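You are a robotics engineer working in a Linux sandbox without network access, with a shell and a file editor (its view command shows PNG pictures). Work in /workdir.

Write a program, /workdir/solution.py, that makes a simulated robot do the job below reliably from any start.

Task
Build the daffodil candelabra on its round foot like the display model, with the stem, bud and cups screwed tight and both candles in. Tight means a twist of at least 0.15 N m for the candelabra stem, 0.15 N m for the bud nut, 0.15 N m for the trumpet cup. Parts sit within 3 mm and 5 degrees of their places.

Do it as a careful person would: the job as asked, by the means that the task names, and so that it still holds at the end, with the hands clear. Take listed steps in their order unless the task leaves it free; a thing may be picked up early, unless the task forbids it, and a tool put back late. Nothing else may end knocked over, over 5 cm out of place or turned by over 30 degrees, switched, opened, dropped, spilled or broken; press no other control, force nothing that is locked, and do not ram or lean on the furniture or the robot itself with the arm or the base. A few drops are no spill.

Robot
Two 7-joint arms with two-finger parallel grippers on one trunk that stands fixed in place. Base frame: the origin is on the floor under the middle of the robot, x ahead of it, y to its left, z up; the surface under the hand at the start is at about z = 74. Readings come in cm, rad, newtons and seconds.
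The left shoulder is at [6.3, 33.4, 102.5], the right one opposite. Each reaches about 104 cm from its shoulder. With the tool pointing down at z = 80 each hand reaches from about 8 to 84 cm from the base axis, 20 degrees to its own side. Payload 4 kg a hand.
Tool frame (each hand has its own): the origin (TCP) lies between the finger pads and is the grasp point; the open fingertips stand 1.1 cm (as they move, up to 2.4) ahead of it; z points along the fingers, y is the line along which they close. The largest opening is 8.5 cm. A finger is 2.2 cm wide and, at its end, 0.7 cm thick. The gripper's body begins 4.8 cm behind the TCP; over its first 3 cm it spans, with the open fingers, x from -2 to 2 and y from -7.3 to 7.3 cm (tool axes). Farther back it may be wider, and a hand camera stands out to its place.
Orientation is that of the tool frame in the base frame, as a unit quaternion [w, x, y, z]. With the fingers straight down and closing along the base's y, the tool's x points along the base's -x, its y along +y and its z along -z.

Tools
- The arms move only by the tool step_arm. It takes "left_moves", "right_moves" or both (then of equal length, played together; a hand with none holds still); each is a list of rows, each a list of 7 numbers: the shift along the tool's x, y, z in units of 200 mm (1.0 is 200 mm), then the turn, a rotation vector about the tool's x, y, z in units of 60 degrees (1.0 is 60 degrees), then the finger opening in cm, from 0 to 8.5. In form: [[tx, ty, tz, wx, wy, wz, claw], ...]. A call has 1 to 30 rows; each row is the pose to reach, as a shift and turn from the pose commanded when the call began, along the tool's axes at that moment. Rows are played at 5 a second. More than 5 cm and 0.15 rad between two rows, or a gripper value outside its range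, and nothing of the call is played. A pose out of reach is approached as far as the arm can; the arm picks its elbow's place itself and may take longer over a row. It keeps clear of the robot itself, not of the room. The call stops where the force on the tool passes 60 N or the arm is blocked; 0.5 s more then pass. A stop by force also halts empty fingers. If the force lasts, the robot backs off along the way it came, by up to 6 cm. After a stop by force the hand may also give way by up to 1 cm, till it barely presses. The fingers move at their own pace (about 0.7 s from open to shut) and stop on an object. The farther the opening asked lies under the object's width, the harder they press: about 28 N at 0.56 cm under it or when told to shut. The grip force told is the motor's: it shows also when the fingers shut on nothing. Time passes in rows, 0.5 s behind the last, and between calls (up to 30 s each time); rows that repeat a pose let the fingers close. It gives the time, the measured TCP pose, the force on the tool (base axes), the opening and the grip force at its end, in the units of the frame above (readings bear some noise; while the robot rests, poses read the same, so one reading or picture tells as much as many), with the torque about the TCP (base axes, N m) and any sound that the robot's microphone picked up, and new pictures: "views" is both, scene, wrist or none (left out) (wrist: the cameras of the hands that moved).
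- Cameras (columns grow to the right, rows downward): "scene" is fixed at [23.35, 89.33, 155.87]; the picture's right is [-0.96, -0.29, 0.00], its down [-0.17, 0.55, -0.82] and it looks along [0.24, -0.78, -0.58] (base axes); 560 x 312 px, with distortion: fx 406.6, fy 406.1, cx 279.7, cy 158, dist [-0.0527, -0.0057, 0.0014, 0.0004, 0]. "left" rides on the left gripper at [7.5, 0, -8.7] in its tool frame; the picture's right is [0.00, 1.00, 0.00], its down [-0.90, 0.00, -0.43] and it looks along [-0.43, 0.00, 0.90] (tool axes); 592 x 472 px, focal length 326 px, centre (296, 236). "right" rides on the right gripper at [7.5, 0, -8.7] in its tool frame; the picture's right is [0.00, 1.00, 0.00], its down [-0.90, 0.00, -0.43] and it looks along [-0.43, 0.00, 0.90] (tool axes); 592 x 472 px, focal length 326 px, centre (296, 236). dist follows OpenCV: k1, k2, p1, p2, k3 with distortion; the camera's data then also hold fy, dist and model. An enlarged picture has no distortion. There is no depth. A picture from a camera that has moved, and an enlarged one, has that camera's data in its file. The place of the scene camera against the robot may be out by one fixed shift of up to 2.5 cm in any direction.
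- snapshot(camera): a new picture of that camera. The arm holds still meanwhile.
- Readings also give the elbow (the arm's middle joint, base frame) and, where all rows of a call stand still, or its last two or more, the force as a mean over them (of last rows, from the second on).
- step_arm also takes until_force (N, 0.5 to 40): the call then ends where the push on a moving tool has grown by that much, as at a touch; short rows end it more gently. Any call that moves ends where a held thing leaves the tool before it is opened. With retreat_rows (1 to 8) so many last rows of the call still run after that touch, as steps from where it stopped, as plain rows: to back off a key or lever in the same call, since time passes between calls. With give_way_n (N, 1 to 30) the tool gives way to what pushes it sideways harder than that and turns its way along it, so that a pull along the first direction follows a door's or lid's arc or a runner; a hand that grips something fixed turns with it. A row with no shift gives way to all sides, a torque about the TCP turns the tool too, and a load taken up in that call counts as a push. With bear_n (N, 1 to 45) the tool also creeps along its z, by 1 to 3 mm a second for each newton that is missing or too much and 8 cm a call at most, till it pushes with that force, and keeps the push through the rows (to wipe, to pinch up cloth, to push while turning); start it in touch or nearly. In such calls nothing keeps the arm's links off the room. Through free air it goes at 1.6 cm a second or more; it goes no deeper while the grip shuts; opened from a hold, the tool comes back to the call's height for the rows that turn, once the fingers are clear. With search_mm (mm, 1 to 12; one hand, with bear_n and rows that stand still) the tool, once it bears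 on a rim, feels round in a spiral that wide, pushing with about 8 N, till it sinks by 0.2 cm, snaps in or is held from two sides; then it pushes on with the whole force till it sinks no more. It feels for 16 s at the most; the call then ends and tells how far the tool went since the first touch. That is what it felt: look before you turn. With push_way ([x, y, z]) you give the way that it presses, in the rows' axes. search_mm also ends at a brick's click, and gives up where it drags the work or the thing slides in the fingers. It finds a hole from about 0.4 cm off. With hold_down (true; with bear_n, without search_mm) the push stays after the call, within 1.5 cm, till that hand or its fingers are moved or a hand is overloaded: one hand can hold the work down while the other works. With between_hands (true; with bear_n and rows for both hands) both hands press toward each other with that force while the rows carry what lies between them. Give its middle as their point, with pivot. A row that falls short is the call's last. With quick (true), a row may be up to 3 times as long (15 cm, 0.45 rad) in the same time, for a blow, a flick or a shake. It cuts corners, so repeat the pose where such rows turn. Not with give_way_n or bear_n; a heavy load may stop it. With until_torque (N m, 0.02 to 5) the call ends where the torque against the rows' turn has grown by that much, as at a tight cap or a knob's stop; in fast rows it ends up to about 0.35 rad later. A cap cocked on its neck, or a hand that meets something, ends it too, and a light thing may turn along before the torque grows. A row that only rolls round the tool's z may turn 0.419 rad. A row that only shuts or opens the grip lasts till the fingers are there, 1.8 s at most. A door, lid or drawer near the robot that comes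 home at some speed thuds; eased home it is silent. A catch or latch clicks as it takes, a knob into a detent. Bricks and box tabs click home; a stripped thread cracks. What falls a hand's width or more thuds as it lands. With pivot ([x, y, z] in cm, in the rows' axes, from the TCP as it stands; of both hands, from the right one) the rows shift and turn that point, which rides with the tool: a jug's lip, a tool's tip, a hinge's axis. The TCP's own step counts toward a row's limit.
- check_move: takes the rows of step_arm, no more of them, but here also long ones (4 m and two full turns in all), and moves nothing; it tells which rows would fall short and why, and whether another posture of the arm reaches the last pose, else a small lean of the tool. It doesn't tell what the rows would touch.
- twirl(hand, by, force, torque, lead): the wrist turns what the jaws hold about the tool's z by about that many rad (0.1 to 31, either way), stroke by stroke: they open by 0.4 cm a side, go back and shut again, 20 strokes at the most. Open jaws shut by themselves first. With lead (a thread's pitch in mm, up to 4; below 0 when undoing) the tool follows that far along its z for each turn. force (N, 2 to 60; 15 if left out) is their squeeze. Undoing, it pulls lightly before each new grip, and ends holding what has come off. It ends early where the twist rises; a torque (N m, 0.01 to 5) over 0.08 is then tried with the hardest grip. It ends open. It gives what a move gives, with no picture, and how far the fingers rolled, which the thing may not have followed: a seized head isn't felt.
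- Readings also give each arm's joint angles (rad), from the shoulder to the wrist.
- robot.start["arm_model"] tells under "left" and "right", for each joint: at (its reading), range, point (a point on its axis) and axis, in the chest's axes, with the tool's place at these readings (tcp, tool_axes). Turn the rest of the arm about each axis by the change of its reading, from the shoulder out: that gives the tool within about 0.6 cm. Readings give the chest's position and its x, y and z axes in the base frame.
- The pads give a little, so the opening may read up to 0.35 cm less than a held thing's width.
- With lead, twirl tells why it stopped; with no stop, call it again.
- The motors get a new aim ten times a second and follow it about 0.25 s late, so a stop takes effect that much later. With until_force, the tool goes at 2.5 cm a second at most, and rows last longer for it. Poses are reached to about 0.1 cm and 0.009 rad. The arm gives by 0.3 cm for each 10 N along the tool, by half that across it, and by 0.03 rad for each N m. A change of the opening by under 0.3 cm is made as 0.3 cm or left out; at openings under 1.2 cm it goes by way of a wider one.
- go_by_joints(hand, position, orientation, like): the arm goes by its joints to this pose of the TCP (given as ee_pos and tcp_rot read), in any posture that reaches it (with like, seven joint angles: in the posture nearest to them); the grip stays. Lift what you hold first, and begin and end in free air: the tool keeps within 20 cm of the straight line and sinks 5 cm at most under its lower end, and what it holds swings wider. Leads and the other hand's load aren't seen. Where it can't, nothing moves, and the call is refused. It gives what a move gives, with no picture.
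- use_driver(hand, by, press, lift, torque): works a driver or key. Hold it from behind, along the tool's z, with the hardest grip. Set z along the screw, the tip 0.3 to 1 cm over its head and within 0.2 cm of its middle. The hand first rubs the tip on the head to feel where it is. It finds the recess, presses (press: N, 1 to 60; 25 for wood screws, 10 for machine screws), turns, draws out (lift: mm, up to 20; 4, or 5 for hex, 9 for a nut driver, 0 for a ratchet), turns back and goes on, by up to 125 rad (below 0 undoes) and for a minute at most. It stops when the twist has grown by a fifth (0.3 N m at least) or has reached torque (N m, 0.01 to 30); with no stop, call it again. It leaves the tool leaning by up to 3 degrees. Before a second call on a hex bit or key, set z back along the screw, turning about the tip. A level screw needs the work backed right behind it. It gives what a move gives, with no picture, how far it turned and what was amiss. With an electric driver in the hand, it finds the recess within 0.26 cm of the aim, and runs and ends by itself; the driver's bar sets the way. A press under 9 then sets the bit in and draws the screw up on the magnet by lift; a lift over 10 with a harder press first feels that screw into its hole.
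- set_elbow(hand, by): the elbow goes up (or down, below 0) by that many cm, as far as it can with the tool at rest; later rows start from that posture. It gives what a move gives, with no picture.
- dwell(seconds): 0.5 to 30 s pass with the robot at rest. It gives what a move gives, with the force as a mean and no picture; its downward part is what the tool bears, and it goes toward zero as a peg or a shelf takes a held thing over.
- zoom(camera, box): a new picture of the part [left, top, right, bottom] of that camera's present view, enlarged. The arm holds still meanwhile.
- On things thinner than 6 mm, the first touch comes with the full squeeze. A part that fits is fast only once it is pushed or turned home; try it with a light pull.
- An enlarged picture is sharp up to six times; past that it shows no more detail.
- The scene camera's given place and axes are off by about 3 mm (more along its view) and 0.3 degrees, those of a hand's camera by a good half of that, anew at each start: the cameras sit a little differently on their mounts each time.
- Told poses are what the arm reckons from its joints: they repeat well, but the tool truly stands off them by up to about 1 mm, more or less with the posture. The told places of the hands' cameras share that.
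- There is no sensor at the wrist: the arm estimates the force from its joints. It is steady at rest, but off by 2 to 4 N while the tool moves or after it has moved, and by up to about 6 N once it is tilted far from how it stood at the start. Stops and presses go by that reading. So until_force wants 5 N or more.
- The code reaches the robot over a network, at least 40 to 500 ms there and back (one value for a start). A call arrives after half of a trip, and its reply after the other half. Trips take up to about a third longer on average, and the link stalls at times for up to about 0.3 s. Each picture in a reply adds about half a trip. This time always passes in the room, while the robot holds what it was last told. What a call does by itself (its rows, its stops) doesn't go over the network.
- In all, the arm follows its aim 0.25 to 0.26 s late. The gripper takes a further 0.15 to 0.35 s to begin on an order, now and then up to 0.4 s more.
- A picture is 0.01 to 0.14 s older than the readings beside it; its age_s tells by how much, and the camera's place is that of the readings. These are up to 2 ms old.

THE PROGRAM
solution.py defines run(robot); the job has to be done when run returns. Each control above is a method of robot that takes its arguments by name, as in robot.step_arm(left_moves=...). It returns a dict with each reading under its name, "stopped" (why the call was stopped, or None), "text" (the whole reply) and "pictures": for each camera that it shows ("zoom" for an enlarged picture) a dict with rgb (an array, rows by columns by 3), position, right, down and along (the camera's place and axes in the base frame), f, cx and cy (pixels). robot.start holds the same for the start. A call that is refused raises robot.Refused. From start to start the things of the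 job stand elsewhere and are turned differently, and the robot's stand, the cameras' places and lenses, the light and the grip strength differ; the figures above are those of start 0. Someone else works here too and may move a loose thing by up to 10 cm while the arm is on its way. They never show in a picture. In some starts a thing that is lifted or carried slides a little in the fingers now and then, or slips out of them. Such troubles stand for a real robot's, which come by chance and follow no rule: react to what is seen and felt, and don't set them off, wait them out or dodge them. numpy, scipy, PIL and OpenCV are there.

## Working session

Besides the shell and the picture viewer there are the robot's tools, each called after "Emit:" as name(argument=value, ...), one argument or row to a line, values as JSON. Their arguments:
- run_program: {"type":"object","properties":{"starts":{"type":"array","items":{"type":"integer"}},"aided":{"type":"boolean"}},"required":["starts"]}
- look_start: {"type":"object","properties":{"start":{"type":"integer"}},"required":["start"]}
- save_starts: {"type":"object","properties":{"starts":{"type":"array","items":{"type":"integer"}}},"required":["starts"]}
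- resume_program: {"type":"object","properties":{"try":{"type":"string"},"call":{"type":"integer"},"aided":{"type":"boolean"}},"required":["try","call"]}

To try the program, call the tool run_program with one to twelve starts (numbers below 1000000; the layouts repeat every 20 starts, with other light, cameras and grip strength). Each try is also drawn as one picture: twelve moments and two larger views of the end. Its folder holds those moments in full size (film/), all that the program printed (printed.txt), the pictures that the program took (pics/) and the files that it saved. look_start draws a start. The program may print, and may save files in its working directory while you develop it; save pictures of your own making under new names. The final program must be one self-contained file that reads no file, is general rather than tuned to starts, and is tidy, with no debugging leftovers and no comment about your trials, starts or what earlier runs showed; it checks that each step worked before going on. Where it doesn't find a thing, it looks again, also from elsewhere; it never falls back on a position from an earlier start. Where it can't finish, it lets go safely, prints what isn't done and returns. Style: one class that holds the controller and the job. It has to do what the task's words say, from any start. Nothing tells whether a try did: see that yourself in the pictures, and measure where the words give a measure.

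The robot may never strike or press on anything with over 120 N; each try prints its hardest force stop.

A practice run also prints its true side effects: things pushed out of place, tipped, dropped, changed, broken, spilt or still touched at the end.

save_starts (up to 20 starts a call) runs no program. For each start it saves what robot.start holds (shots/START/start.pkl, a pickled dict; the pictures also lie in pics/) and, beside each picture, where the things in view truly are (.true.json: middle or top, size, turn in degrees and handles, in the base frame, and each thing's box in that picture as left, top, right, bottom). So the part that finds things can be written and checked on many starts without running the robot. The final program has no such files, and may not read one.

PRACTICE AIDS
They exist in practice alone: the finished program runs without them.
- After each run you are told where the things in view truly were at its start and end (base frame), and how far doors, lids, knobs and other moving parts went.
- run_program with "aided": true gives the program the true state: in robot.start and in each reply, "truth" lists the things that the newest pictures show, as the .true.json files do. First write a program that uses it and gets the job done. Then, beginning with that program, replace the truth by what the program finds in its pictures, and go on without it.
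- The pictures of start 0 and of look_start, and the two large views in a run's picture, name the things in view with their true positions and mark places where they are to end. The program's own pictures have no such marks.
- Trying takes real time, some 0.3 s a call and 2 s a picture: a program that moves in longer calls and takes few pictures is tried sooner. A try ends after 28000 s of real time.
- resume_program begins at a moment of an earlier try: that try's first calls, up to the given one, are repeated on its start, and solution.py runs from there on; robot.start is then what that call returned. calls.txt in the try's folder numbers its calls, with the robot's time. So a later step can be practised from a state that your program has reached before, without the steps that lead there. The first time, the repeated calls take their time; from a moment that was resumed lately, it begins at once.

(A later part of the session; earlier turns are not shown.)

```bash
cd /workdir && cat src/50_control.py
```

```text
# ---------------------------------------------------------------- the robot and the job

# The hand camera in the tool frame: columns are the picture's right, its down and the view.
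CAMERA = pose((7.54, 0.03, -8.74), turn([0, -0.4457, 0]) @ turn(np.pi / 2 * UP))
SURVEY = (("right", 47, -32, -90), ("left", 48, 8, 0), ("left", 47, 10, 90), ("left", 47, 32, 90),
          ("right", 47, -10, -90))
SECOND_SURVEY = (("right", 46, -40, -45), ("right", 48, -8, 0), ("right", 38, -18, -130), ("left", 38, 18, 130),
                 ("left", 46, 42, 45))
SURVEY_HEIGHT = TABLE + 39
WORK_AREA = ((16, -62, TABLE), (92, 66, TABLE))
GOOD_FIT = 0.5
GOOD_MERIT = 0.85
HOME_JOINTS = (-0.8, 0.33, -0.75, 1.3, 0.2, 1.6, 0.0)  # the elbow up and out
HOLDS = ((2.0, 6.4, 0), (3.5, 5.0, 1.5))  # how far from the foot's middle, the opening, and the cost
ELBOW_HEIGHT, ELBOW_SPREAD = TABLE + 44, 52
PASSING_PLACES = [pose((48, 0, TABLE + 39), turn([side * np.pi / 2, 0, 0]) @ turn(spin * UP))
                  for side, spin in product((1, -1), np.arange(12) * np.pi / 6)]
LOST_TOUCH = "left the tool"  # told of a load, but also of a fingertip that lifts off the foot
TIGHT = 0.15
FIRM = 0.26
SLACK = np.radians(3.5)  # an arm that is pushed back by more has loosened the stem
UPRIGHT = 0.35
STOOD_UP = ("bud", "cup 1", "cup 2")
CHANCY = 25  # the cost of a grip that is very shallow or may brush something
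ATTEMPTS = 14


def rows_to(tool, poses, opening):
    """The rows for step_arm that lead from where the tool is through the poses."""
    rows, last = [], np.zeros(3)
    for goal in poses:
        step = inverse(tool) @ goal
        rotvec = rotvec_of(step[:3, :3])
        if rotvec @ last < 0 and np.linalg.norm(last) > 2:
            rotvec -= 2 * np.pi * unit(rotvec)
        last = rotvec
        rows.append([*map(float, step[:3, 3] / 20), *map(float, rotvec * 3 / np.pi), float(opening)])
    return rows


def ball(centre, radius):
    return centre + radius * np.vstack([np.eye(3), -np.eye(3)])


def distance(a, b):
    return float(np.linalg.norm(a[:3, 3] - b[:3, 3]))


class CandelabraBuilder:
    """A step that goes wrong raises RuntimeError; the job then backs off, looks again and goes on from there."""

    def __init__(self, robot):
        self.robot = robot
        self.state = robot.start
        self.chains = {hand: arm_chain(robot.start, hand) for hand in HANDS}
        self.claw = {hand: WIDE_OPEN for hand in HANDS}
        self.load = {hand: None for hand in HANDS}
        self.mount = {}
        self.tint = {}
        self.reading_error = {hand: pose() for hand in HANDS}
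        self.active = "left"
        self.poses = {}
        self.built = ["foot"]
        self.mislaid = set()
        self.shunned = []
        self.dead_ends = {hand: [] for hand in HANDS}
        self.turned = {}
        self.tight = set()
        self.last_seen = {}
        self.table_area = None
        self.direction = None
        self.squeeze = 28.0

    # ------------------------------------------------------------ moving

    def call(self, control, **arguments):
        try:
            reply = getattr(self.robot, control)(**arguments)
        except self.robot.Refused as refusal:
            raise RuntimeError(f"{control} was refused: {refusal}") from refusal
        if "left_ee_pos" in reply:
            self.state = reply
        return reply

    def reading(self, hand):
        w, x, y, z = self.state[hand + "_tcp_rot"]
        return pose(self.state[hand + "_ee_pos"], Rotation.from_quat([x, y, z, w]).as_matrix())

    def tool(self, hand):
        """The tool's pose: its reading, set right by the finer one that came with the last picture."""
        return self.reading(hand) @ self.reading_error[hand]

    def opening(self, hand):
        return self.state[hand + "_gripper_width"]

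    def step(self, hand, rows, **options):
        """Play rows and watch the load. Gives the reason if they ended early without harm."""
        stopped = self.call("step_arm", **{hand + "_moves": rows}, **options)["stopped"] or ""
        load = self.load[hand]
        if load:
            self.poses[load.name] = self.tool(hand) @ load.frame
            if LOST_TOUCH in stopped or self.opening(hand) < 0.5 * load.width - 0.2:
                self.load[hand] = None
                self.poses[load.name][2, 3] = TABLE
                self.mislaid.add(load.name)
                raise RuntimeError("it slipped out of the fingers")
        if stopped and not options and LOST_TOUCH not in stopped:
            raise RuntimeError(f"the {hand} arm was stopped")
        return stopped

    def play(self, hand, poses, mind_elbow=False, **options):
        """Go through poses. With mind_elbow, pause often to lift an elbow that sinks toward the furniture."""
        count = 5 if mind_elbow else 30
        for first in range(0, len(poses), count):
            some = poses[first:first + count]
            stopped = self.step(hand, rows_to(self.tool(hand), some, self.claw[hand]), **options)
            if stopped:
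                return stopped
            miss = inverse(self.tool(hand)) @ some[-1]
            if np.linalg.norm(miss[:3, 3]) > 1.0 or np.linalg.norm(rotvec_of(miss[:3, :3])) > 0.06:
                self.shunned.append(poses[-1])
                raise RuntimeError(f"the {hand} arm fell short")
            _, y, z = self.state[hand + "_elbow"]
            sag = max(ELBOW_HEIGHT - z, abs(y) - ELBOW_SPREAD)
            if mind_elbow and sag > 4:
                with suppress(RuntimeError):
                    self.call("set_elbow", hand=hand, by=float(sag))
        return ""

    @staticmethod
    def carry_on(move):
        """Take a move up again where a lost touch ends it. True if the stop that it asked for came."""
        for _ in range(10):
            stopped = move()
            if LOST_TOUCH not in stopped:
                return bool(stopped)
        raise RuntimeError("a hand keeps catching on something")

    def line(self, hand, goal, stride=3.0, **options):
        return self.carry_on(lambda: self.play(hand, between(self.tool(hand), goal, stride), **options))

    def roll(self, hand, angle, pace=0.4, sink=0.0, **options):
        """Turn the tool about its own axis while it sinks along it."""
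        goal = self.tool(hand) @ upright((0, 0, sink), angle)

        def rest_of_the_way():
            rest = inverse(self.tool(hand)) @ goal
            whole = np.array([0, 0, rest[2, 3] / 20, 0, 0, bearing(rest[:3, 0]) * 3 / np.pi])
            shares = np.linspace(0, 1, int(abs(bearing(rest[:3, 0])) / pace) + 2)[1:]
            return self.step(hand, [[*map(float, share * whole), self.claw[hand]] for share in shares], **options)

        return self.carry_on(rest_of_the_way)

    def settle(self, hand, goal):
        """Take out what the last move fell short by."""
        for _ in range(2):
            error = inverse(self.tool(hand)) @ goal
            if np.linalg.norm(error[:3, 3]) > 0.04 or np.linalg.norm(rotvec_of(error[:3, :3])) > 0.005:
                self.line(hand, goal)

    def feel_way(self, hand, goal, stride, force):
        """Go straight to a pose, but end at a touch. A stop that the next try gets past was no touch."""
        for _ in range(4):
            before = self.tool(hand)
            touched = self.line(hand, goal, stride, until_force=force)
            if not touched or distance(self.tool(hand), goal) < 0.3 or distance(self.tool(hand), before) < 0.15:
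                return

    def set_claw(self, hand, opening):
        self.claw[hand] = float(np.clip(opening, 0, WIDE_OPEN))
        self.carry_on(lambda: self.step(hand, [[0] * 6 + [self.claw[hand]]]))

    def back_off(self, hand, length=5.0):
        self.line(hand, self.tool(hand) @ pose((0, 0, -length)), 1.5)

    def obstacles(self, without=(), hand=None):
        """Points on all that is known to be there; with a hand given, on the other hand too."""
        clouds = [place(frame, shape_named(name).solid) for name, frame in self.poses.items()
                  if name not in without and name not in self.mislaid and not self.holder_of(name)]
        clouds += [place(frame, shape_named(name).cloud) for name, frame in self.last_seen.items()]
        if hand:
            clouds.append(place(self.tool(OTHER[hand]), hand_points(self.opening(OTHER[hand]))))
        return np.vstack(clouds + [np.zeros((1, 3))])

    def holder_of(self, name):
        return next((hand for hand, load in self.load.items() if load and load.name == name), None)

    def bulk(self, hand, opening):
        """The hand's boxes at an opening, or as it is with one more round its load."""
        load = self.load[hand]
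        if load is None:
            return hand_boxes(opening)
        cloud = place(load.frame, shape_named(load.name).cloud)
        return np.vstack([hand_boxes(load.width), [*cloud.min(0), *cloud.max(0), 0]])

    def within_reach(self, hand, tool):
        wrist = to_wrist(self.chains[hand], tool)
        spread = np.linalg.norm(wrist[:2])
        excess = spread - np.sqrt(max(ARM_REACH ** 2 - wrist[2] ** 2, 1))
        return shifted(tool, -max(excess, 0) * np.r_[wrist[:2], 0] / spread)

    def ways_out(self, tool):
        """Shifts that may take a hand out from under something: none, back along itself, away from the foot."""
        away = unit((tool[:3, 3] - self.poses.get("foot", tool)[:3, 3]) * (1, 1, 0))
        return [np.zeros(3), -8 * tool[:3, 2], 6 * away, -16 * tool[:3, 2]]

    def candidate_routes(self, hand, goal):
        """Lists of poses from here to the goal, the most direct first. The wrist never rolls past its ends."""
        chain, tools, ends = self.chains[hand], (self.tool(hand), goal), []
        joints = elbow_up_joints(chain, goal)
        rolls = (chain.side * self.state[hand + "_joint angles"][6],
                 wrist_roll(chain, goal) if joints is None else chain.side * joints[6])
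        for tool, roll in zip(tools, rolls):
            yaw, lean = yaw_and_lean(tool)
            about = bearing(to_wrist(chain, tool)) + np.pi - roll
            ends.append(np.r_[tool[:3, 3], about + wrap(yaw - about), lean])
        stride = 3.0 if self.load[hand] else 4.2
        for shifts in sorted(product(*map(self.ways_out, tools)), key=lambda pair: np.linalg.norm(pair, axis=1).sum()):
            out, back = (end + np.r_[shift, 0, 0, 0, 0] for end, shift in zip(ends, shifts))
            heights = [height for height in max(out[2], back[2]) + np.array([0, 3, 6, 10, 14, 19, 25, 32])
                       if height < TABLE + 46]
            for over in [[]] + [[np.r_[end[:2], height, end[3:]] for end in (out, back)] for height in heights]:
                corners, stations = [ends[0], out, *over, back, ends[1]], []
                for a, b in zip(corners, corners[1:]):
                    angle = abs(b[3] - a[3]) + np.linalg.norm(b[4:] - a[4:])
                    count = int(np.ceil(max(np.linalg.norm(b[:3] - a[:3]) / stride, angle / 0.135)))
                    stations += list(np.linspace(a, b, count + 1)[1:])
                yield [tools[0], *[self.within_reach(hand, tool_pose(station[:3], station[3], station[4:]))
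                                   for station in stations[:-1]], goal]

    def route(self, hand, goal):
        """Poses from here to the goal: straight if there is room, else round what is in the way."""
        boxes, points = self.bulk(hand, self.claw[hand]), self.obstacles(hand=hand)
        ends = [(tool[:2, 3], clearance(tool, boxes, points)) for tool in (self.tool(hand), goal)]
        best = (-np.inf, None)
        for poses in self.candidate_routes(hand, goal):
            halves = [pose((a[:3, 3] + b[:3, 3]) / 2, b[:3, :3]) for a, b in zip(poses, poses[1:])]
            spare = np.inf
            for tool in halves[::-1] + poses[1:]:
                wanted = min(2.0, *[gap + 0.3 * np.linalg.norm(tool[:2, 3] - end) - 0.2 for end, gap in ends])
                spare = min(spare, clearance(tool, boxes, points) - wanted)
                if spare <= best[0] + 0.1:
                    break
            if spare > best[0] + 0.1:
                best = (spare, poses)
            if best[0] > -0.15:
                break
        else:
            if min(clearance(tool, boxes, points) for tool in best[1]) < min(0, ends[0][1], ends[1][1]) - 0.1:
                self.shunned.append(goal)
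                raise RuntimeError(f"the {hand} hand's way is blocked")
        return [step for a, b in zip(best[1], best[1][1:]) for step in between(a, b, 4.8)]

    def can_follow(self, hand, poses):
        some = poses[::-(len(poses) // 30 + 1)][::-1]
        rows = rows_to(self.tool(hand), some, self.claw[hand])
        return "fall short" not in self.call("check_move", **{hand + "_moves": rows})["text"]

    def travel(self, hand, goal, opening=WIDE_OPEN):
        """Go to a pose round what is in the way. An empty hand arrives with the given opening."""
        self.claw[hand] = min(self.claw[hand], opening)
        poses = self.route(hand, goal)
        if not self.can_follow(hand, poses):
            self.unwind(hand)
            poses = self.route(hand, goal)
            if not self.can_follow(hand, poses):
                self.dead_ends[hand].append(to_wrist(self.chains[hand], goal))
                raise RuntimeError(f"the {hand} arm has no way there")
        if self.play(hand, poses, mind_elbow=goal[2, 2] > -0.85):
            raise RuntimeError(f"the {hand} hand caught on something")
        if not self.load[hand] and self.claw[hand] < opening:
            self.set_claw(hand, opening)

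    def unwind(self, hand):
        """Rise above everything and take up the usual posture."""
        home = self.home(hand)
        for elbow in (0, -10, 15):
            rise = home[2, 3] - self.tool(hand)[2, 3]
            if rise > 1:
                if elbow:
                    self.call("set_elbow", hand=hand, by=elbow)
                poses = [self.within_reach(hand, tool) for tool in
                         between(self.tool(hand), shifted(self.tool(hand), (rise + 3) * UP), 3.0)]
                self.step(hand, rows_to(self.tool(hand), poses, self.claw[hand]))
        if self.tool(hand)[2, 3] > home[2, 3] - 7:
            x, y, z, w = map(float, Rotation.from_matrix(home[:3, :3]).as_quat())
            self.call("go_by_joints", hand=hand, position=home[:3, 3].tolist(), orientation=[w, x, y, z],
                      like=list(HOME_JOINTS))

    @staticmethod
    def home(hand):
        return tool_pose((50, SIDE[hand] * 44, TABLE + 39), np.pi + SIDE[hand] * 0.3)

    def park(self, hand):
        if distance(self.tool(hand), self.home(hand)) > 2:
            self.travel(hand, self.home(hand))
            if np.abs(np.subtract(self.state[hand + "_joint angles"], HOME_JOINTS))[:3].max() > 0.6:
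                with suppress(RuntimeError):
                    self.unwind(hand)

    def use(self, hand):
        """Give one hand the table."""
        self.park(OTHER[hand])
        self.active = hand

    def effort(self, hand, tool):
        """How awkward a pose is for the arm: infinite if it is too far off, high if it went wrong before."""
        chain = self.chains[hand]
        wrist, roll = to_wrist(chain, tool), abs(wrist_roll(chain, tool))
        stretch = np.linalg.norm(wrist)
        from_other = np.linalg.norm(to_wrist(self.chains[OTHER[hand]], tool)[:2])
        if stretch > ARM_REACH or from_other < 17 or abs(wrist[1] + chain.points[1][1]) > 70:
            return np.inf
        mishaps = sum(distance(tool, bad) < 7 and np.linalg.norm(tool[:3, :3] - bad[:3, :3]) < 0.4
                      for bad in self.shunned)
        dead_ends = sum(np.linalg.norm(wrist - bad) < 10 for bad in self.dead_ends[hand])
        return (max(0, stretch - 64) / 8 + max(0, 38 - stretch) / 6 + max(0, 25 - from_other) / 4
                + 0.15 * roll + 1.5 * max(0, roll - 2.0) + max(0, -chain.side * tool[1, 3]) / 25
                + 2 * mishaps + CHANCY / 2 * dead_ends)

    def reaches(self, hand, *tools):
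        return all(elbow_up_joints(self.chains[hand], tool) is not None for tool in tools)

    # ------------------------------------------------------------ looking

    def picture(self, hand, points=None):
        """A view by a hand's camera; enlarged to take in the points if there are any."""
        if points is None:
            picture = self.call("snapshot", camera=hand)["pictures"][hand]
        else:
            lens = self.robot.start["pictures"][hand]
            size = np.array(lens["rgb"].shape[1::-1])
            local = place(inverse(self.tool(hand) @ self.mount.get(hand, CAMERA)), np.reshape(points, (-1, 3)))
            pixels = np.clip(lens["f"] * local[:, :2] / np.maximum(local[:, 2:], 1) + (lens["cx"], lens["cy"]), 0, size)
            half = size * np.clip(0.52 * np.max(np.ptp(pixels, axis=0) / size), 1 / 12, 0.498)
            middle = np.clip((pixels.min(0) + pixels.max(0)) / 2, half, size - half)
            box = np.r_[middle - half, middle + half].tolist()
            picture = self.call("zoom", camera=hand, box=box)["pictures"]["zoom"]
        axes = turn(rotvec_of(np.c_[picture["right"], picture["down"], picture["along"]]))
        tool = pose(picture["position"], axes) @ inverse(CAMERA)
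        self.reading_error[hand] = inverse(self.reading(hand)) @ tool
        cover = [(hand_mesh(self.opening(each)), self.tool(each)) for each in HANDS
                 if each == hand or distance(self.tool(each), tool) < 25]
        if self.load[hand]:
            cover.append((shape_named(self.load[hand].name).mesh, tool @ self.load[hand].frame))
        return view_of(picture["rgb"], picture["f"], (picture["cx"], picture["cy"]),
                       tool @ self.mount.get(hand, CAMERA), cover, self.tint.get(hand, (0, 0)))

    def calibrate(self, hand):
        """Find how the camera truly sits, from where it sees the finger pads."""
        views = [self.picture(hand, ball(place(self.tool(hand), (0, side * 4.8, -0.8)), 2.6)) for side in (1, -1)]
        for view in views:
            view.frame, view.cover = CAMERA, []
        pads, support = fit(views, mesh_of(pad_skins()), pose(), [0.3] * 3 + [0.003] * 3, reach=0.5)
        if support > GOOD_FIT:
            self.mount[hand] = inverse(pads) @ CAMERA

    def survey(self, stations):
        """Views of the whole table from high above."""
        taken = []
        for hand, x, y, yaw in stations:
            if abs(self.tool(OTHER[hand])[1, 3] - y) < 30:
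                self.park(OTHER[hand])
            self.travel(hand, tool_pose((x, y, SURVEY_HEIGHT), np.radians(yaw)))
            if hand not in self.mount and not self.load[hand]:
                self.calibrate(hand)
            view = self.picture(hand)
            if hand not in self.tint:
                table = grid_of((34, -40, TABLE), (66, 45, TABLE), 1.0)
                columns, rows = project(view, table[uncovered(view, table, [])]).astype(int).T
                view.tint = self.tint[hand] = np.median(view.chroma[rows, columns], axis=0)
            taken.append(view)
        return taken

    def viewpoints(self, hand, centre, yaw, heights, aside):
        """Two tool poses, side by side, from which the camera sees a point."""
        boxes, points = self.bulk(hand, WIDE_OPEN), self.obstacles(hand=hand)
        choices = product(np.radians(np.arange(-180, 180, 20)), (2.0, 5.5, 9.0), heights, (0, 0.3, 0.6))
        options = [(abs(extra) / 2 + abs(ahead - 5.5) * 0.06 + height / 10 + lean * 3, yaw + extra, ahead, height, lean)
                   for extra, ahead, height, lean in choices]
        best = (np.inf, None)
        for cost, angle, ahead, height, lean in sorted(options):
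            if cost >= best[0]:
                break
            axes = tool_pose((0, 0, 0), angle, -lean * level(angle + np.pi / 2))[:3, :3]
            tools = [pose(centre - axes @ (CAMERA[:3, 3] + (-ahead, side, height)), axes) for side in (aside, -aside)]
            cost += max(self.effort(hand, tool) for tool in tools)
            if (cost < best[0] and all(clearance(tool, boxes, points) > 1.8 for tool in tools)
                    and self.reaches(hand, *tools)):
                best = (cost, tools)
        if best[1] is None:
            raise RuntimeError("there is no place to look from")
        return sorted(best[1], key=lambda tool: distance(tool, self.tool(hand)))

    def look(self, hand, centre, radius, yaw=None, overview=False):
        """Views of a ball round a point from two places: close by, or higher up if the ball is large."""
        self.use(hand)
        yaw = yaw_and_lean(self.tool(hand))[0] if yaw is None else yaw
        heights, aside = ((17, 20, 24, 29, 36), 6.5) if radius < 13 else ((34, 40, 46), 8.0)
        views = []
        for tool in self.viewpoints(hand, centre, yaw, heights, aside):
            self.travel(hand, tool)
            views += [self.picture(hand, ball(centre, radius))] + ([self.picture(hand)] if overview else [])
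        return views

    def shape(self, name):
        """A thing's shape; the foot's takes in what is built on it, and may have been turned a little."""
        if name != "foot" or len(self.built) == 1:
            return shape_named(name)
        skins = [place(self.poses[part], skin) - self.poses["foot"][:3, 3]
                 for part in self.group(name) for skin in SKINS[kind_of(part)]]
        return shape_of(skins, MIXED, 1.5, np.pi / 2, (0, 0))

    def group(self, name):
        """The parts that are matched as one with a thing. The leaves can turn against the arm."""
        if name != "foot":
            return [name]
        return [part for part in self.built if part != "collar" or "arm" not in self.built]

    def middle(self, name):
        return place(self.poses[name], shape_named(name).middle)

    def cover(self, name, low=True):
        """Meshes with poses of the other things that may hide a thing; low ones only if asked for."""
        return [(shape_named(other).mesh, frame) for other, frame in self.poses.items()
                if other not in self.group(name) and other not in self.mislaid and not self.holder_of(other)
                and (low or "board" not in other and other not in ("candle block", "foot"))]

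    def on_ground(self, spots):
        """The spots, raised where they lie over a board."""
        spots = spots.copy()
        for name, frame in self.poses.items():
            if "board" in name:
                spots[np.all(np.abs(place(inverse(frame), spots)[:, :2]) < BOARD_SIZE[:2], axis=1), 2] += BOARD_SIZE[2]
        return spots

    def best_fit(self, views, name, guesses, reach=0.4):
        """The pose that suits the views best, of those that the guesses lead to, and its support."""
        shape, loose = self.shape(name), name in STEPS
        spread = [0.4, 0.4, 0.3, 0.12, 0.12, 0.15] if loose else [0.5, 0.5, 0.15, 0.002, 0.002, 0.08]
        cover = [(mesh, frame) for mesh, frame in self.cover(name) if distance(frame, guesses[0]) < 30]
        return max((fit(views, shape.mesh, guess, spread, shape.middle, cover, reach=reach) for guess in guesses),
                   key=lambda result: result[1])

    def spot(self, views, name, low, high):
        """Search wide views for a thing between two corners of the table. Gives its pose, or None."""
        shape, step = self.shape(name), 0.4 if name in STEPS else 0.8
        spots = grid_of(low, high, step)
        if name in STEPS:
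            spreads = [np.linalg.norm(spots[:, :2] - chain.points[1][:2], axis=1) for chain in self.chains.values()]
            spots = self.on_ground(spots[np.min(spreads, axis=0) < ARM_REACH + 6])
        twins = [self.middle(other) for other in self.poses.keys() - self.mislaid - {name}
                 if kind_of(other) == kind_of(name)]
        best = (GOOD_MERIT, None)
        for rest in rests_of(shape, step):
            found = search(views, shape, spots, [rest], step, self.cover(name, low=name not in STEPS))
            for score, guess in distinct(found, shape, 4):
                if score + 0.9 > best[0]:
                    frame, support = self.best_fit(views, name, [guess], 2 * step)
                    points = place(frame, shape.cloud[::len(shape.cloud) // 40])
                    in_sight = sum(uncovered(view, points, self.cover(name)).mean() for view in views)
                    merit = score + support * min(1, in_sight / 0.6)
                    if merit > best[0] and all(np.linalg.norm(place(frame, shape.middle) - twin) > 2 for twin in twins):
                        best = (merit, frame)
            if best[0] > GOOD_MERIT + 0.3:
                break
        return best[1]

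    def match(self, views, name):
        """A thing's pose in close views, if it is about where it was: at rest, or else turned any way."""
        shape, middle = self.shape(name), self.middle(name)
        frame, support = self.best_fit(views, name, [self.poses[name]])
        rests = rests_of(shape, 0.25 if name in STEPS else 0.5)
        spots = grid_of(np.r_[middle[:2] - 2, TABLE], np.r_[middle[:2] + 2, TABLE], 0.2)
        trials = [(self.on_ground(spots) if name in STEPS else spots, rests, 0.25)]
        if name in STEPS:
            trials.append((grid_of(middle - (2, 2, 1.2), middle + 2, 0.4), [(0, all_attitudes(shape, 0.45))], 0.45))
        for spots, rests, step in trials:
            found = search(views, shape, spots, rests, step, self.cover(name, low=False))
            guesses = [frame] + [guess for _, guess in distinct(found, shape, 4)]
            frame, support = self.best_fit(views, name, guesses, 2 * step)
            if support > GOOD_FIT + 0.08:
                break
        return frame if support > GOOD_FIT else None

    def set_pose(self, name, frame):
        """Note where a thing is; what is built moves with the foot."""
        self.mislaid.discard(name)
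        if name != "foot" or name not in self.poses:
            self.poses[name] = frame
            return
        change = upright(frame[:3, 3], bearing(frame[:3, 0])) @ inverse(self.poses["foot"])
        carried = [part for part in STEPS if part in self.built or self.near_seat(part)]
        self.poses.update({part: change @ self.poses[part] for part in carried}, foot=pose(frame[:3, 3]))

    def follow_leaves(self, views):
        guesses = [self.poses["collar"] @ upright((0, 0, 0), yaw) for yaw in (0, 0.1, 0.2, 0.3, -0.1, -0.2)]
        frame, support = self.best_fit(views, "collar", guesses)
        if support > GOOD_FIT:
            self.poses["collar"] = upright(self.poses["collar"][:3, 3], bearing(frame[:3, 0]))

    def find(self, name, stance):
        """Measure where a thing is, and search ever wider for it if it has gone. Gives the close views.

        stance() tells the hand to look with, the point and radius to look at, and the hand's best yaw."""
        with_arm = name == "foot" and "arm" in self.built
        for scope in ("there", "near", "table", "table again")[name in self.mislaid:]:
            if scope == "near":
                self.last_seen[name] = self.poses[name]
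                centre = np.r_[self.middle(name)[:2], TABLE]
                hand = self.active if self.load[self.active] or abs(centre[1]) < 12 else HANDS[int(centre[1] < 0)]
                views = self.look(hand, centre + 2 * UP, 19)
                frame = self.spot(views, name, centre - (17, 17, 0), centre + (17, 17, 0))
            elif scope != "there":
                frame = self.spot(self.survey(SURVEY if scope == "table" else SECOND_SURVEY), name, *WORK_AREA)
            else:
                frame = self.poses[name]
            for _ in range(3):
                if frame is None:
                    break
                self.set_pose(name, frame)
                hand, centre, radius, yaw = stance()
                views = self.look(hand, centre, radius, yaw, overview=with_arm)
                frame, before = self.match(views, name), self.middle(name)
                if frame is not None and np.linalg.norm(place(frame, shape_named(name).middle) - before) < 1.2:
                    self.set_pose(name, frame)
                    self.last_seen.pop(name, None)
                    if with_arm:
                        self.follow_leaves(views)
                    return views
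                if frame is None:
                    self.shunned.append(self.tool(hand))
        self.mislaid.add(name)
        raise LookupError(f"the {name} is nowhere to be seen")
```

```bash
cd /workdir && sed -n 1,330p src/60_job.py
```

```text
    def take_stock(self):
        """Find the furniture of the job and all its parts, large things first."""
        names = ["riser", "board 1", "board 2", "candle block", "foot", "arm", "stem", "collar",
                 "petals 1", "petals 2", "candle 1", "candle 2", "cup 1", "cup 2", "bud"]
        views = []
        for stations in (SURVEY, SECOND_SURVEY):
            if any(name not in self.poses for name in names):
                views += self.survey(stations)
            for name in names:
                frame = None if name in self.poses else self.spot(views, name, *WORK_AREA)
                if frame is not None:
                    self.poses.update(dict.fromkeys((name, "model") if name == "riser" else (name,), frame))
        for name in ("foot", *STEPS):
            if name not in self.poses:
                self.poses[name] = pose((45, 0, TABLE))
                self.mislaid.add(name)
        for slab, kind, yaw in product(("board 1", "board 2"), BOARDS, (0, np.pi)):
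            if slab in self.poses and kind not in self.poses:
                frame = self.poses[slab] @ upright((0, 0, 0), yaw)
                parts = np.array([self.poses[name][:2, 3] for name in BOARDS[kind]])
                posts = place(frame, [(*post, 0) for post in BOARDS[kind].values()])[:, :2]
                if all(np.linalg.norm(parts - post, axis=1).min() < 2.5 for post in posts):
                    self.poses[kind] = frame
                    del self.poses[slab]
        self.table_area = cv2.convexHull(self.obstacles(["model"])[:-1, :2].astype(np.float32))
        for hand in HANDS:
            self.park(hand)

    def stud_point(self, views, name):
        """A part's seat, from the edges of its base near there."""
        step = STEPS[name]
        cover = [(shape_named(other).mesh, self.poses[other]) for other in {*self.built, name} - {step.base}
                 if not self.holder_of(other)]
        frame, _ = fit(views, shape_named(step.base).mesh, self.poses[step.base], [0.15] * 3 + [0.004] * 3,
                       step.at + step.tip / 2 * UP, cover, near=3.5)
        return place(frame, step.at)

    def measure_load(self, hand, *also):
        """See how the part really sits in the fingers. Gives the view, which takes in the given points too."""
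        load = self.load[hand]
        shape = shape_named(load.name)
        view = self.picture(hand, np.vstack([place(self.poses[load.name], shape.cloud[::5]),
                                             *[ball(point, 1.6) for point in also]]))
        bare, tool = copy(view), self.tool(hand)
        bare.cover = view.cover[:-1]
        spins = (-0.45, -0.3, -0.15, 0.15, 0.3, 0.45) if shape.period > 1 else ()
        slides = ([(0, 0, 0, 0)], product((-0.5, 0, 0.5), (0, 0.7), (-0.3, -0.15, 0, 0.15, 0.3), (0,)),
                  product((0,), (0,), (-0.15, 0, 0.15), spins),
                  product((-0.4, 0.4), (0, 0.7), (-0.6, -0.45, 0.45, 0.6), (0,)))
        pinch, fits = place(load.frame, load.point), []
        for trials in slides:
            guesses = [tool @ pose(pinch + (x, 0, z), turn([0, angle, spin])) @ shifted(load.frame, -pinch)
                       for x, z, angle, spin in trials]
            fits += [fit([bare], shape.mesh, guess, [0.25, 0.04, 0.25, 0.02, 0.1, 0.05], load.point, reach=0.4,
                         axes=tool[:3, :3]) for guess in guesses]
            frame, support = max(fits, key=lambda result: result[1])
            if support > GOOD_FIT + 0.08:
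                break
        if support > GOOD_FIT - 0.1:
            load.frame = inverse(tool) @ frame
            self.poses[load.name] = frame
        return view

    # ------------------------------------------------------------ planning

    def seat(self, name):
        """Where a part is to end. Leaves and petals line up with the arm, as on the model.

        The arm gets a lead: the later twists turn it on with the stem, and more so after weak fingers."""
        step, lead = STEPS[name], np.radians(np.interp(self.squeeze, (22, 30), (8, 3.5)))
        yaw = bearing(self.poses["collar" if name == "arm" else step.base][:3, 0])
        return upright(place(self.poses[step.base], step.at),
                       {"collar": self.direction, "arm": yaw + lead}.get(name, yaw))

    def seats(self, name):
        """A part's seat, turned in all the ways that are as good."""
        period = np.pi / 9 if GRIPS[kind_of(name)][0].yaws is None else shape_named(name).period
        return [self.seat(name) @ upright((0, 0, 0), yaw) for yaw in np.arange(0, 2 * np.pi - 0.01, period)]

    def free_spots(self, name):
        """A few clear spots on the table, near a part, easy to reach and out of the candelabra's way."""
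        points, middle = self.obstacles([name])[::2, :2], self.middle(name)
        size = np.linalg.norm(shape_named(name).cloud[:, :2], axis=1).max()
        rated = []
        for spot in grid_of((30, -44, TABLE), (62, 44, TABLE), 2.0):
            room = np.linalg.norm(points - spot[:2], axis=1).min() - size
            if name != "foot":
                room = min(room, np.linalg.norm(spot - self.poses["foot"][:3, 3]) - ARM_SPAN - 2 * size)
            if room > 1.5 and cv2.pointPolygonTest(self.table_area, tuple(map(float, spot[:2])), True) > size + 1:
                rated.append((np.linalg.norm(spot - middle) / 8 + abs(spot[0] - 46) / 10 - min(room, 7), spot))
        spots = []
        for _, spot in sorted(rated, key=lambda item: item[0]):
            if all(np.linalg.norm(spot - other) > 7 for other in spots):
                spots.append(spot)
        return spots[:5]

    def resting_places(self, name, tilt):
        """Poses on the table for a part at a tilt; if it lies, then with its top toward the robot."""
        frame, cloud = self.poses[name], shape_named(name).cloud
        axes = turn(unit(swing(frame[:3, 2], UP)) * (tilt_of(frame) - tilt)) @ frame[:3, :3]
        yaws = np.radians([140, 180, 220]) - bearing(axes[:, 2]) if tilt else np.radians(np.arange(0, 360, 30))
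        height = max(-np.min(cloud @ axes[2]), 0.7 * (kind_of(name) == "petals"))  # the fingers reach past a ring
        return [pose(spot + height * UP, turn(yaw * UP) @ axes) for spot, yaw in product(self.free_spots(name), yaws)]

    def grips(self, name):
        """Ways to grip a part from above: cost, the tool's pose in the part's frame, and the grip."""
        frame, options = self.poses[name], []
        leans = np.radians([0, 12, 24, 35, 45, 55, 65, 78, 90, 105, 120, 135, 150, 165, 180])
        for grip in (grip for grip in GRIPS[kind_of(name)] if tilt_of(frame) >= grip.tilt):
            yaws = np.radians(grip.yaws) if grip.yaws else bearing(frame[2, :2]) + np.arange(32) * np.pi / 16
            for yaw, skew, lean in product(yaws, np.radians(grip.skews), np.r_[leans, -leans[1:]]):
                axes = turn([0, grip.slope, 0]) @ turn((yaw + skew) * UP) @ FINGERS_DOWN @ turn([0, lean, 0])
                rise = frame[2, :3] @ axes
                if rise[2] > -0.45 or abs(rise[1]) > 0.45:
                    continue
                cost = grip.cost + 5 * skew ** 2 + 3 * abs(lean) + 3 * (1 + rise[2]) + 3 * abs(rise[1])
                for extra, bite, aside in ((0, grip.bite, 0), (0.4, 0.6, 0.3), (0.8, 0.45, 0.45), (CHANCY, 0.1, 0.45)):
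                    offset = (aside * np.sign(rise[0]) * (abs(rise[0]) > 0.1), 0, bite - fingertip(grip.width))
                    options.append((cost + extra, pose(grip.point + axes @ offset, axes), grip))
        return sorted(options, key=lambda option: option[0])

    def plan_pick(self, name, seats):
        """How a hand can take a part so that it can bring it to one of the seats; None if neither can."""
        frame, points = self.poses[name], self.obstacles([name])
        own, best = place(frame, shape_named(name).cloud), (np.inf, None)
        for cost, in_part, grip in self.grips(name):
            if cost >= best[0]:
                break
            tool = frame @ in_part
            if cost + min(self.effort(hand, tool) for hand in HANDS) >= best[0]:
                continue
            for play in (1.8, 1.0):
                boxes = hand_boxes(grip.width + play)
                gap = min(clearance(tool @ pose((0, 0, -back)), boxes, points) + 0.1 * back for back in (0, 2, 4.5))
                if gap > 0.5:
                    break
            gap = min(gap, *[clearance(shifted(tool, lift * UP), hand_boxes(grip.width), points) for lift in (0, 3.5)])
            if gap < -0.15 or clearance(tool, boxes[BEHIND_FINGERS], own) < 0.3:
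                continue
            cost += 2 * max(0, 0.8 - gap) + (CHANCY - 20 * gap) * (gap < 0.12)
            for hand in HANDS:
                total = cost + self.effort(hand, tool)
                if total < best[0] and self.reaches(hand, tool, tool @ pose((0, 0, -4.5)), shifted(tool, 3.5 * UP)):
                    total += self.plan_put(hand, inverse(in_part), grip.width, seats, points, best[0] - total)[0]
                    if total < best[0]:
                        best = (total, SimpleNamespace(hand=hand, tool=tool, grip=grip, opening=grip.width + play,
                                                       seats=seats, for_seat=False, sure=total < CHANCY))
        return best[1]

    def plan_put(self, hand, in_hand, width, seats, points, limit=np.inf):
        """The cost and the seat, of those given, that best suits a part which sits so in a hand."""
        boxes, best = hand_boxes(width + 1.2), (limit, None)
        tools = [seat @ inverse(in_hand) for seat in seats]
        costs = [max(self.effort(hand, tool), self.effort(hand, shifted(tool, 5.5 * UP))) for tool in tools]
        for k in np.argsort(costs):
            if costs[k] >= best[0]:
                break
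            gap = min(clearance(tools[k] @ pose((0, 0, -back)), boxes, points) for back in (0, 4.5))
            cost = costs[k] + 0.7 * max(0, 2.0 - gap)
            if gap > 0.15 and cost < best[0] and self.reaches(hand, tools[k], shifted(tools[k], 5.5 * UP)):
                best = (cost, seats[k])
        return best if best[1] is not None else (np.inf, None)

    def imagine(self, poses):
        """A copy to plan with, in which things have other poses."""
        trial = copy(self)
        trial.poses, trial.built = {**self.poses, **poses}, list(self.built)
        return trial

    def ways_to_fetch(self, name, turn_round):
        """Plans to take a part: for its seat, to stand it up, to turn it over or to lay it better; None for a failure.

        The bud and the cups go onto their short threads only from an upright stand."""
        if STEPS[name].base in self.built and (tilt_of(self.poses[name]) < UPRIGHT or name not in STOOD_UP):
            plan = self.plan_pick(name, self.seats(name))
            if plan:
                plan.for_seat = True
            yield plan
        if kind_of(name) in ("bud", "cup", "collar", "petals"):
            yield self.plan_pick(name, self.resting_places(name, 0))
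        if kind_of(name) == "petals" and tilt_of(self.poses[name]) > np.pi / 2:
            yield self.plan_pick(name, PASSING_PLACES)
        if turn_round:
            lying = [rest for rest, _ in shape_named(name).rests if 60 < rest < 100]
            places = (frame for rest in lying for frame in self.resting_places(name, np.radians(rest))
                      if self.imagine({name: frame}).can_fetch(name, turn_round=False))
            yield self.plan_pick(name, list(islice(places, 4)))

    def can_fetch(self, name, turn_round=True):
        return any(plan and plan.sure for plan in self.ways_to_fetch(name, turn_round))

    def plan_fetch(self, name):
        """The first way to take a part that is sure to work, else the first that may, else None."""
        chancy = None
        for plan in filter(None, self.ways_to_fetch(name, turn_round=True)):
            if plan.sure:
                return plan
            chancy = chancy or plan
        return chancy

    def holds(self, hand):
        """Ways for a hand to press both fingertips on the foot's slope, cheapest first."""
        points, options = self.obstacles(["foot"]), []
        angles, leans = np.radians(np.arange(-10, 161, 10)) * SIDE[hand], np.radians([38, 44, 50, 56, 62])
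        for (out, opening, cost), angle, lean in product(HOLDS, angles, leans):
            outward, boxes = level(angle), hand_boxes(opening)
            axes = tool_pose((0, 0, 0), angle, lean * level(angle + np.pi / 2))[:3, :3]
            touch = self.poses["foot"][:3, 3] + out * outward + 1.0 * UP
            tool = pose(touch - axes @ (-1.1, 0, fingertip(opening)), axes)
            ready = shifted(tool, (7.5 - out) * outward + 4 * UP)
            cost += max(self.effort(hand, tool), self.effort(hand, ready)) + max(0, abs(angle) - 1.9)
            gap = clearance(tool, boxes[BEHIND_FINGERS], points) if cost < np.inf else 0
            for way in np.linspace(shifted(tool, 0.8 * UP), ready, 3):
                if gap > 0.5:
                    gap = min(gap, clearance(way, boxes, points))
            if gap > 0.5:
                options.append(SimpleNamespace(cost=cost + 1.5 * max(0, 2 - gap), hand=hand, tool=tool, ready=ready,
                                               opening=opening))
        return sorted(options, key=lambda hold: hold.cost)

    def plan_screwing(self, name):
        """The cost and the plan for one hand to turn a part while the other holds the foot down."""
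        grip, best = GRIPS[kind_of(name)][0], (np.inf, None)
        point = place(self.poses[name], grip.point) + (fingertip(grip.width) - grip.bite) * UP
        boxes, points = hand_boxes(grip.width + 1.6), self.obstacles([name])
        rolls = np.radians(np.arange(-140, 141, 10))
        for hand in HANDS:
            facing = bearing(point - self.chains[hand].points[1]) + np.pi
            tools = [tool_pose(point, facing - roll) for roll in rolls]
            free = [clearance(tool, boxes, points) > 0.3 for tool in tools]
            if not self.reaches(hand, tool_pose(point + 4.5 * UP, facing)):
                continue
            for hold in self.holds(OTHER[hand]):
                if hold.cost + 0.8 >= best[0]:
                    break
                if not self.reaches(hold.hand, hold.tool, hold.ready):
                    continue
                holder = place(hold.tool, hand_points(hold.opening))
                holder = holder[holder[:, 2] > point[2] - 5]
                holder, run = np.vstack([holder, holder + UP]), 0
                for last, tool in enumerate(tools):
                    run = run + 1 if free[last] and clearance(tool, boxes, holder) > 1.4 else 0
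                    if run > 4:
                        first = last + 1 - min(run, 16)
                        sweep = rolls[last] - rolls[first]
                        total = hold.cost + 2 / sweep + max(self.effort(hand, tools[k]) for k in (first, last))
                        if total < best[0]:
                            best = (total, SimpleNamespace(hand=hand, start=tools[first], sweep=sweep, hold=hold))
        return best

    def rehearse(self, foot, direction):
        """The job step by step in the mind: gives each part with how things stand just before it goes on."""
        trial = self.imagine({"foot": foot})
        trial.direction = direction
        for name in STEPS:
            yield name, trial
            trial = trial.imagine({name: trial.seat(name)})
            trial.built.append(name)

    def plan_direction(self, foot):
        """The direction of the arm that leaves most room to screw and shuts in no part, or None."""
        rated = []
        for direction in np.radians(np.arange(0, 180, 15)):
            cost = 0.0
            for name, trial in self.rehearse(foot, direction):
                if STEPS[name].turns and cost < np.inf:
                    cost += trial.imagine({name: trial.seat(name)}).plan_screwing(name)[0]
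            if cost < np.inf:
                rated.append((cost, direction))
        for _, direction in sorted(rated):
            if all(name in self.mislaid or trial.can_fetch(name) for name, trial in self.rehearse(foot, direction)):
                return direction
        return min(rated)[1] if rated else None

    # ------------------------------------------------------------ handling parts

    def close_look(self, name, hand, yaw=None):
        """The stance from which to measure a loose thing."""
        return hand, self.middle(name), min(shape_named(name).size + 1.6, 9), yaw

    def stance_to_fetch(self, name):
        plan = self.plan_fetch(name)
        if plan is None:
            return self.close_look(name, HANDS[int(self.middle(name)[1] < 0)])
        return self.close_look(name, plan.hand, yaw_and_lean(plan.tool)[0])

    def pick(self, name, plan):
        """Take a part, after a last look at it, and lift it."""
        hand, grip = plan.hand, plan.grip
        self.use(hand)
        self.travel(hand, plan.tool @ pose((0, 0, -4.5)), plan.opening)
        view = self.picture(hand, place(self.poses[name], shape_named(name).cloud[::5]) + ball(0, 0.8)[:, None])
        frame, support = self.best_fit([view], name, [self.poses[name]])
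        moved = np.linalg.norm(place(frame, grip.point) - place(self.poses[name], grip.point))
        if support < GOOD_FIT - 0.12 or moved > 0.6:
            self.shunned.append(plan.tool)
            raise RuntimeError("it is no longer where it was")
        self.grasp(name, plan)
        self.line(hand, shifted(self.tool(hand), 3.5 * UP), 0.8)

    def grasp(self, name, plan):
        hand, grip = plan.hand, plan.grip
        self.feel_way(hand, plan.tool, 1.0, 10)
        if distance(self.tool(hand), plan.tool) < 0.5:
            self.set_claw(hand, 0)
        if abs(self.opening(hand) - grip.width) > 0.45:
            self.shunned.append(plan.tool)
            self.set_claw(hand, plan.opening)
            raise RuntimeError("the fingers missed it")
        in_hand = inverse(self.tool(hand)) @ self.poses[name]
        self.load[hand] = SimpleNamespace(name=name, width=grip.width, point=grip.point, plan=plan,
                                          frame=shifted(in_hand, place(in_hand, grip.point) * (0, -1, 0)))
        self.tight.discard(name)
        self.squeeze = self.state[hand + "_grasp_force"]

    def choose_seat(self, hand, seats):
        load = self.load[hand]
        seat = self.plan_put(hand, load.frame, load.width, seats, self.obstacles())[1]
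        if seat is None:
            load.plan.for_seat = False
            load.plan.seats = self.resting_places(load.name, 0) + self.resting_places(load.name, np.pi / 2)
            raise RuntimeError("the hand can't bring it to its place")
        return seat

    def release(self, hand, frame):
        load, self.load[hand] = self.load[hand], None
        self.poses[load.name] = frame
        self.set_claw(hand, load.width + 1.2)
        self.back_off(hand)
```

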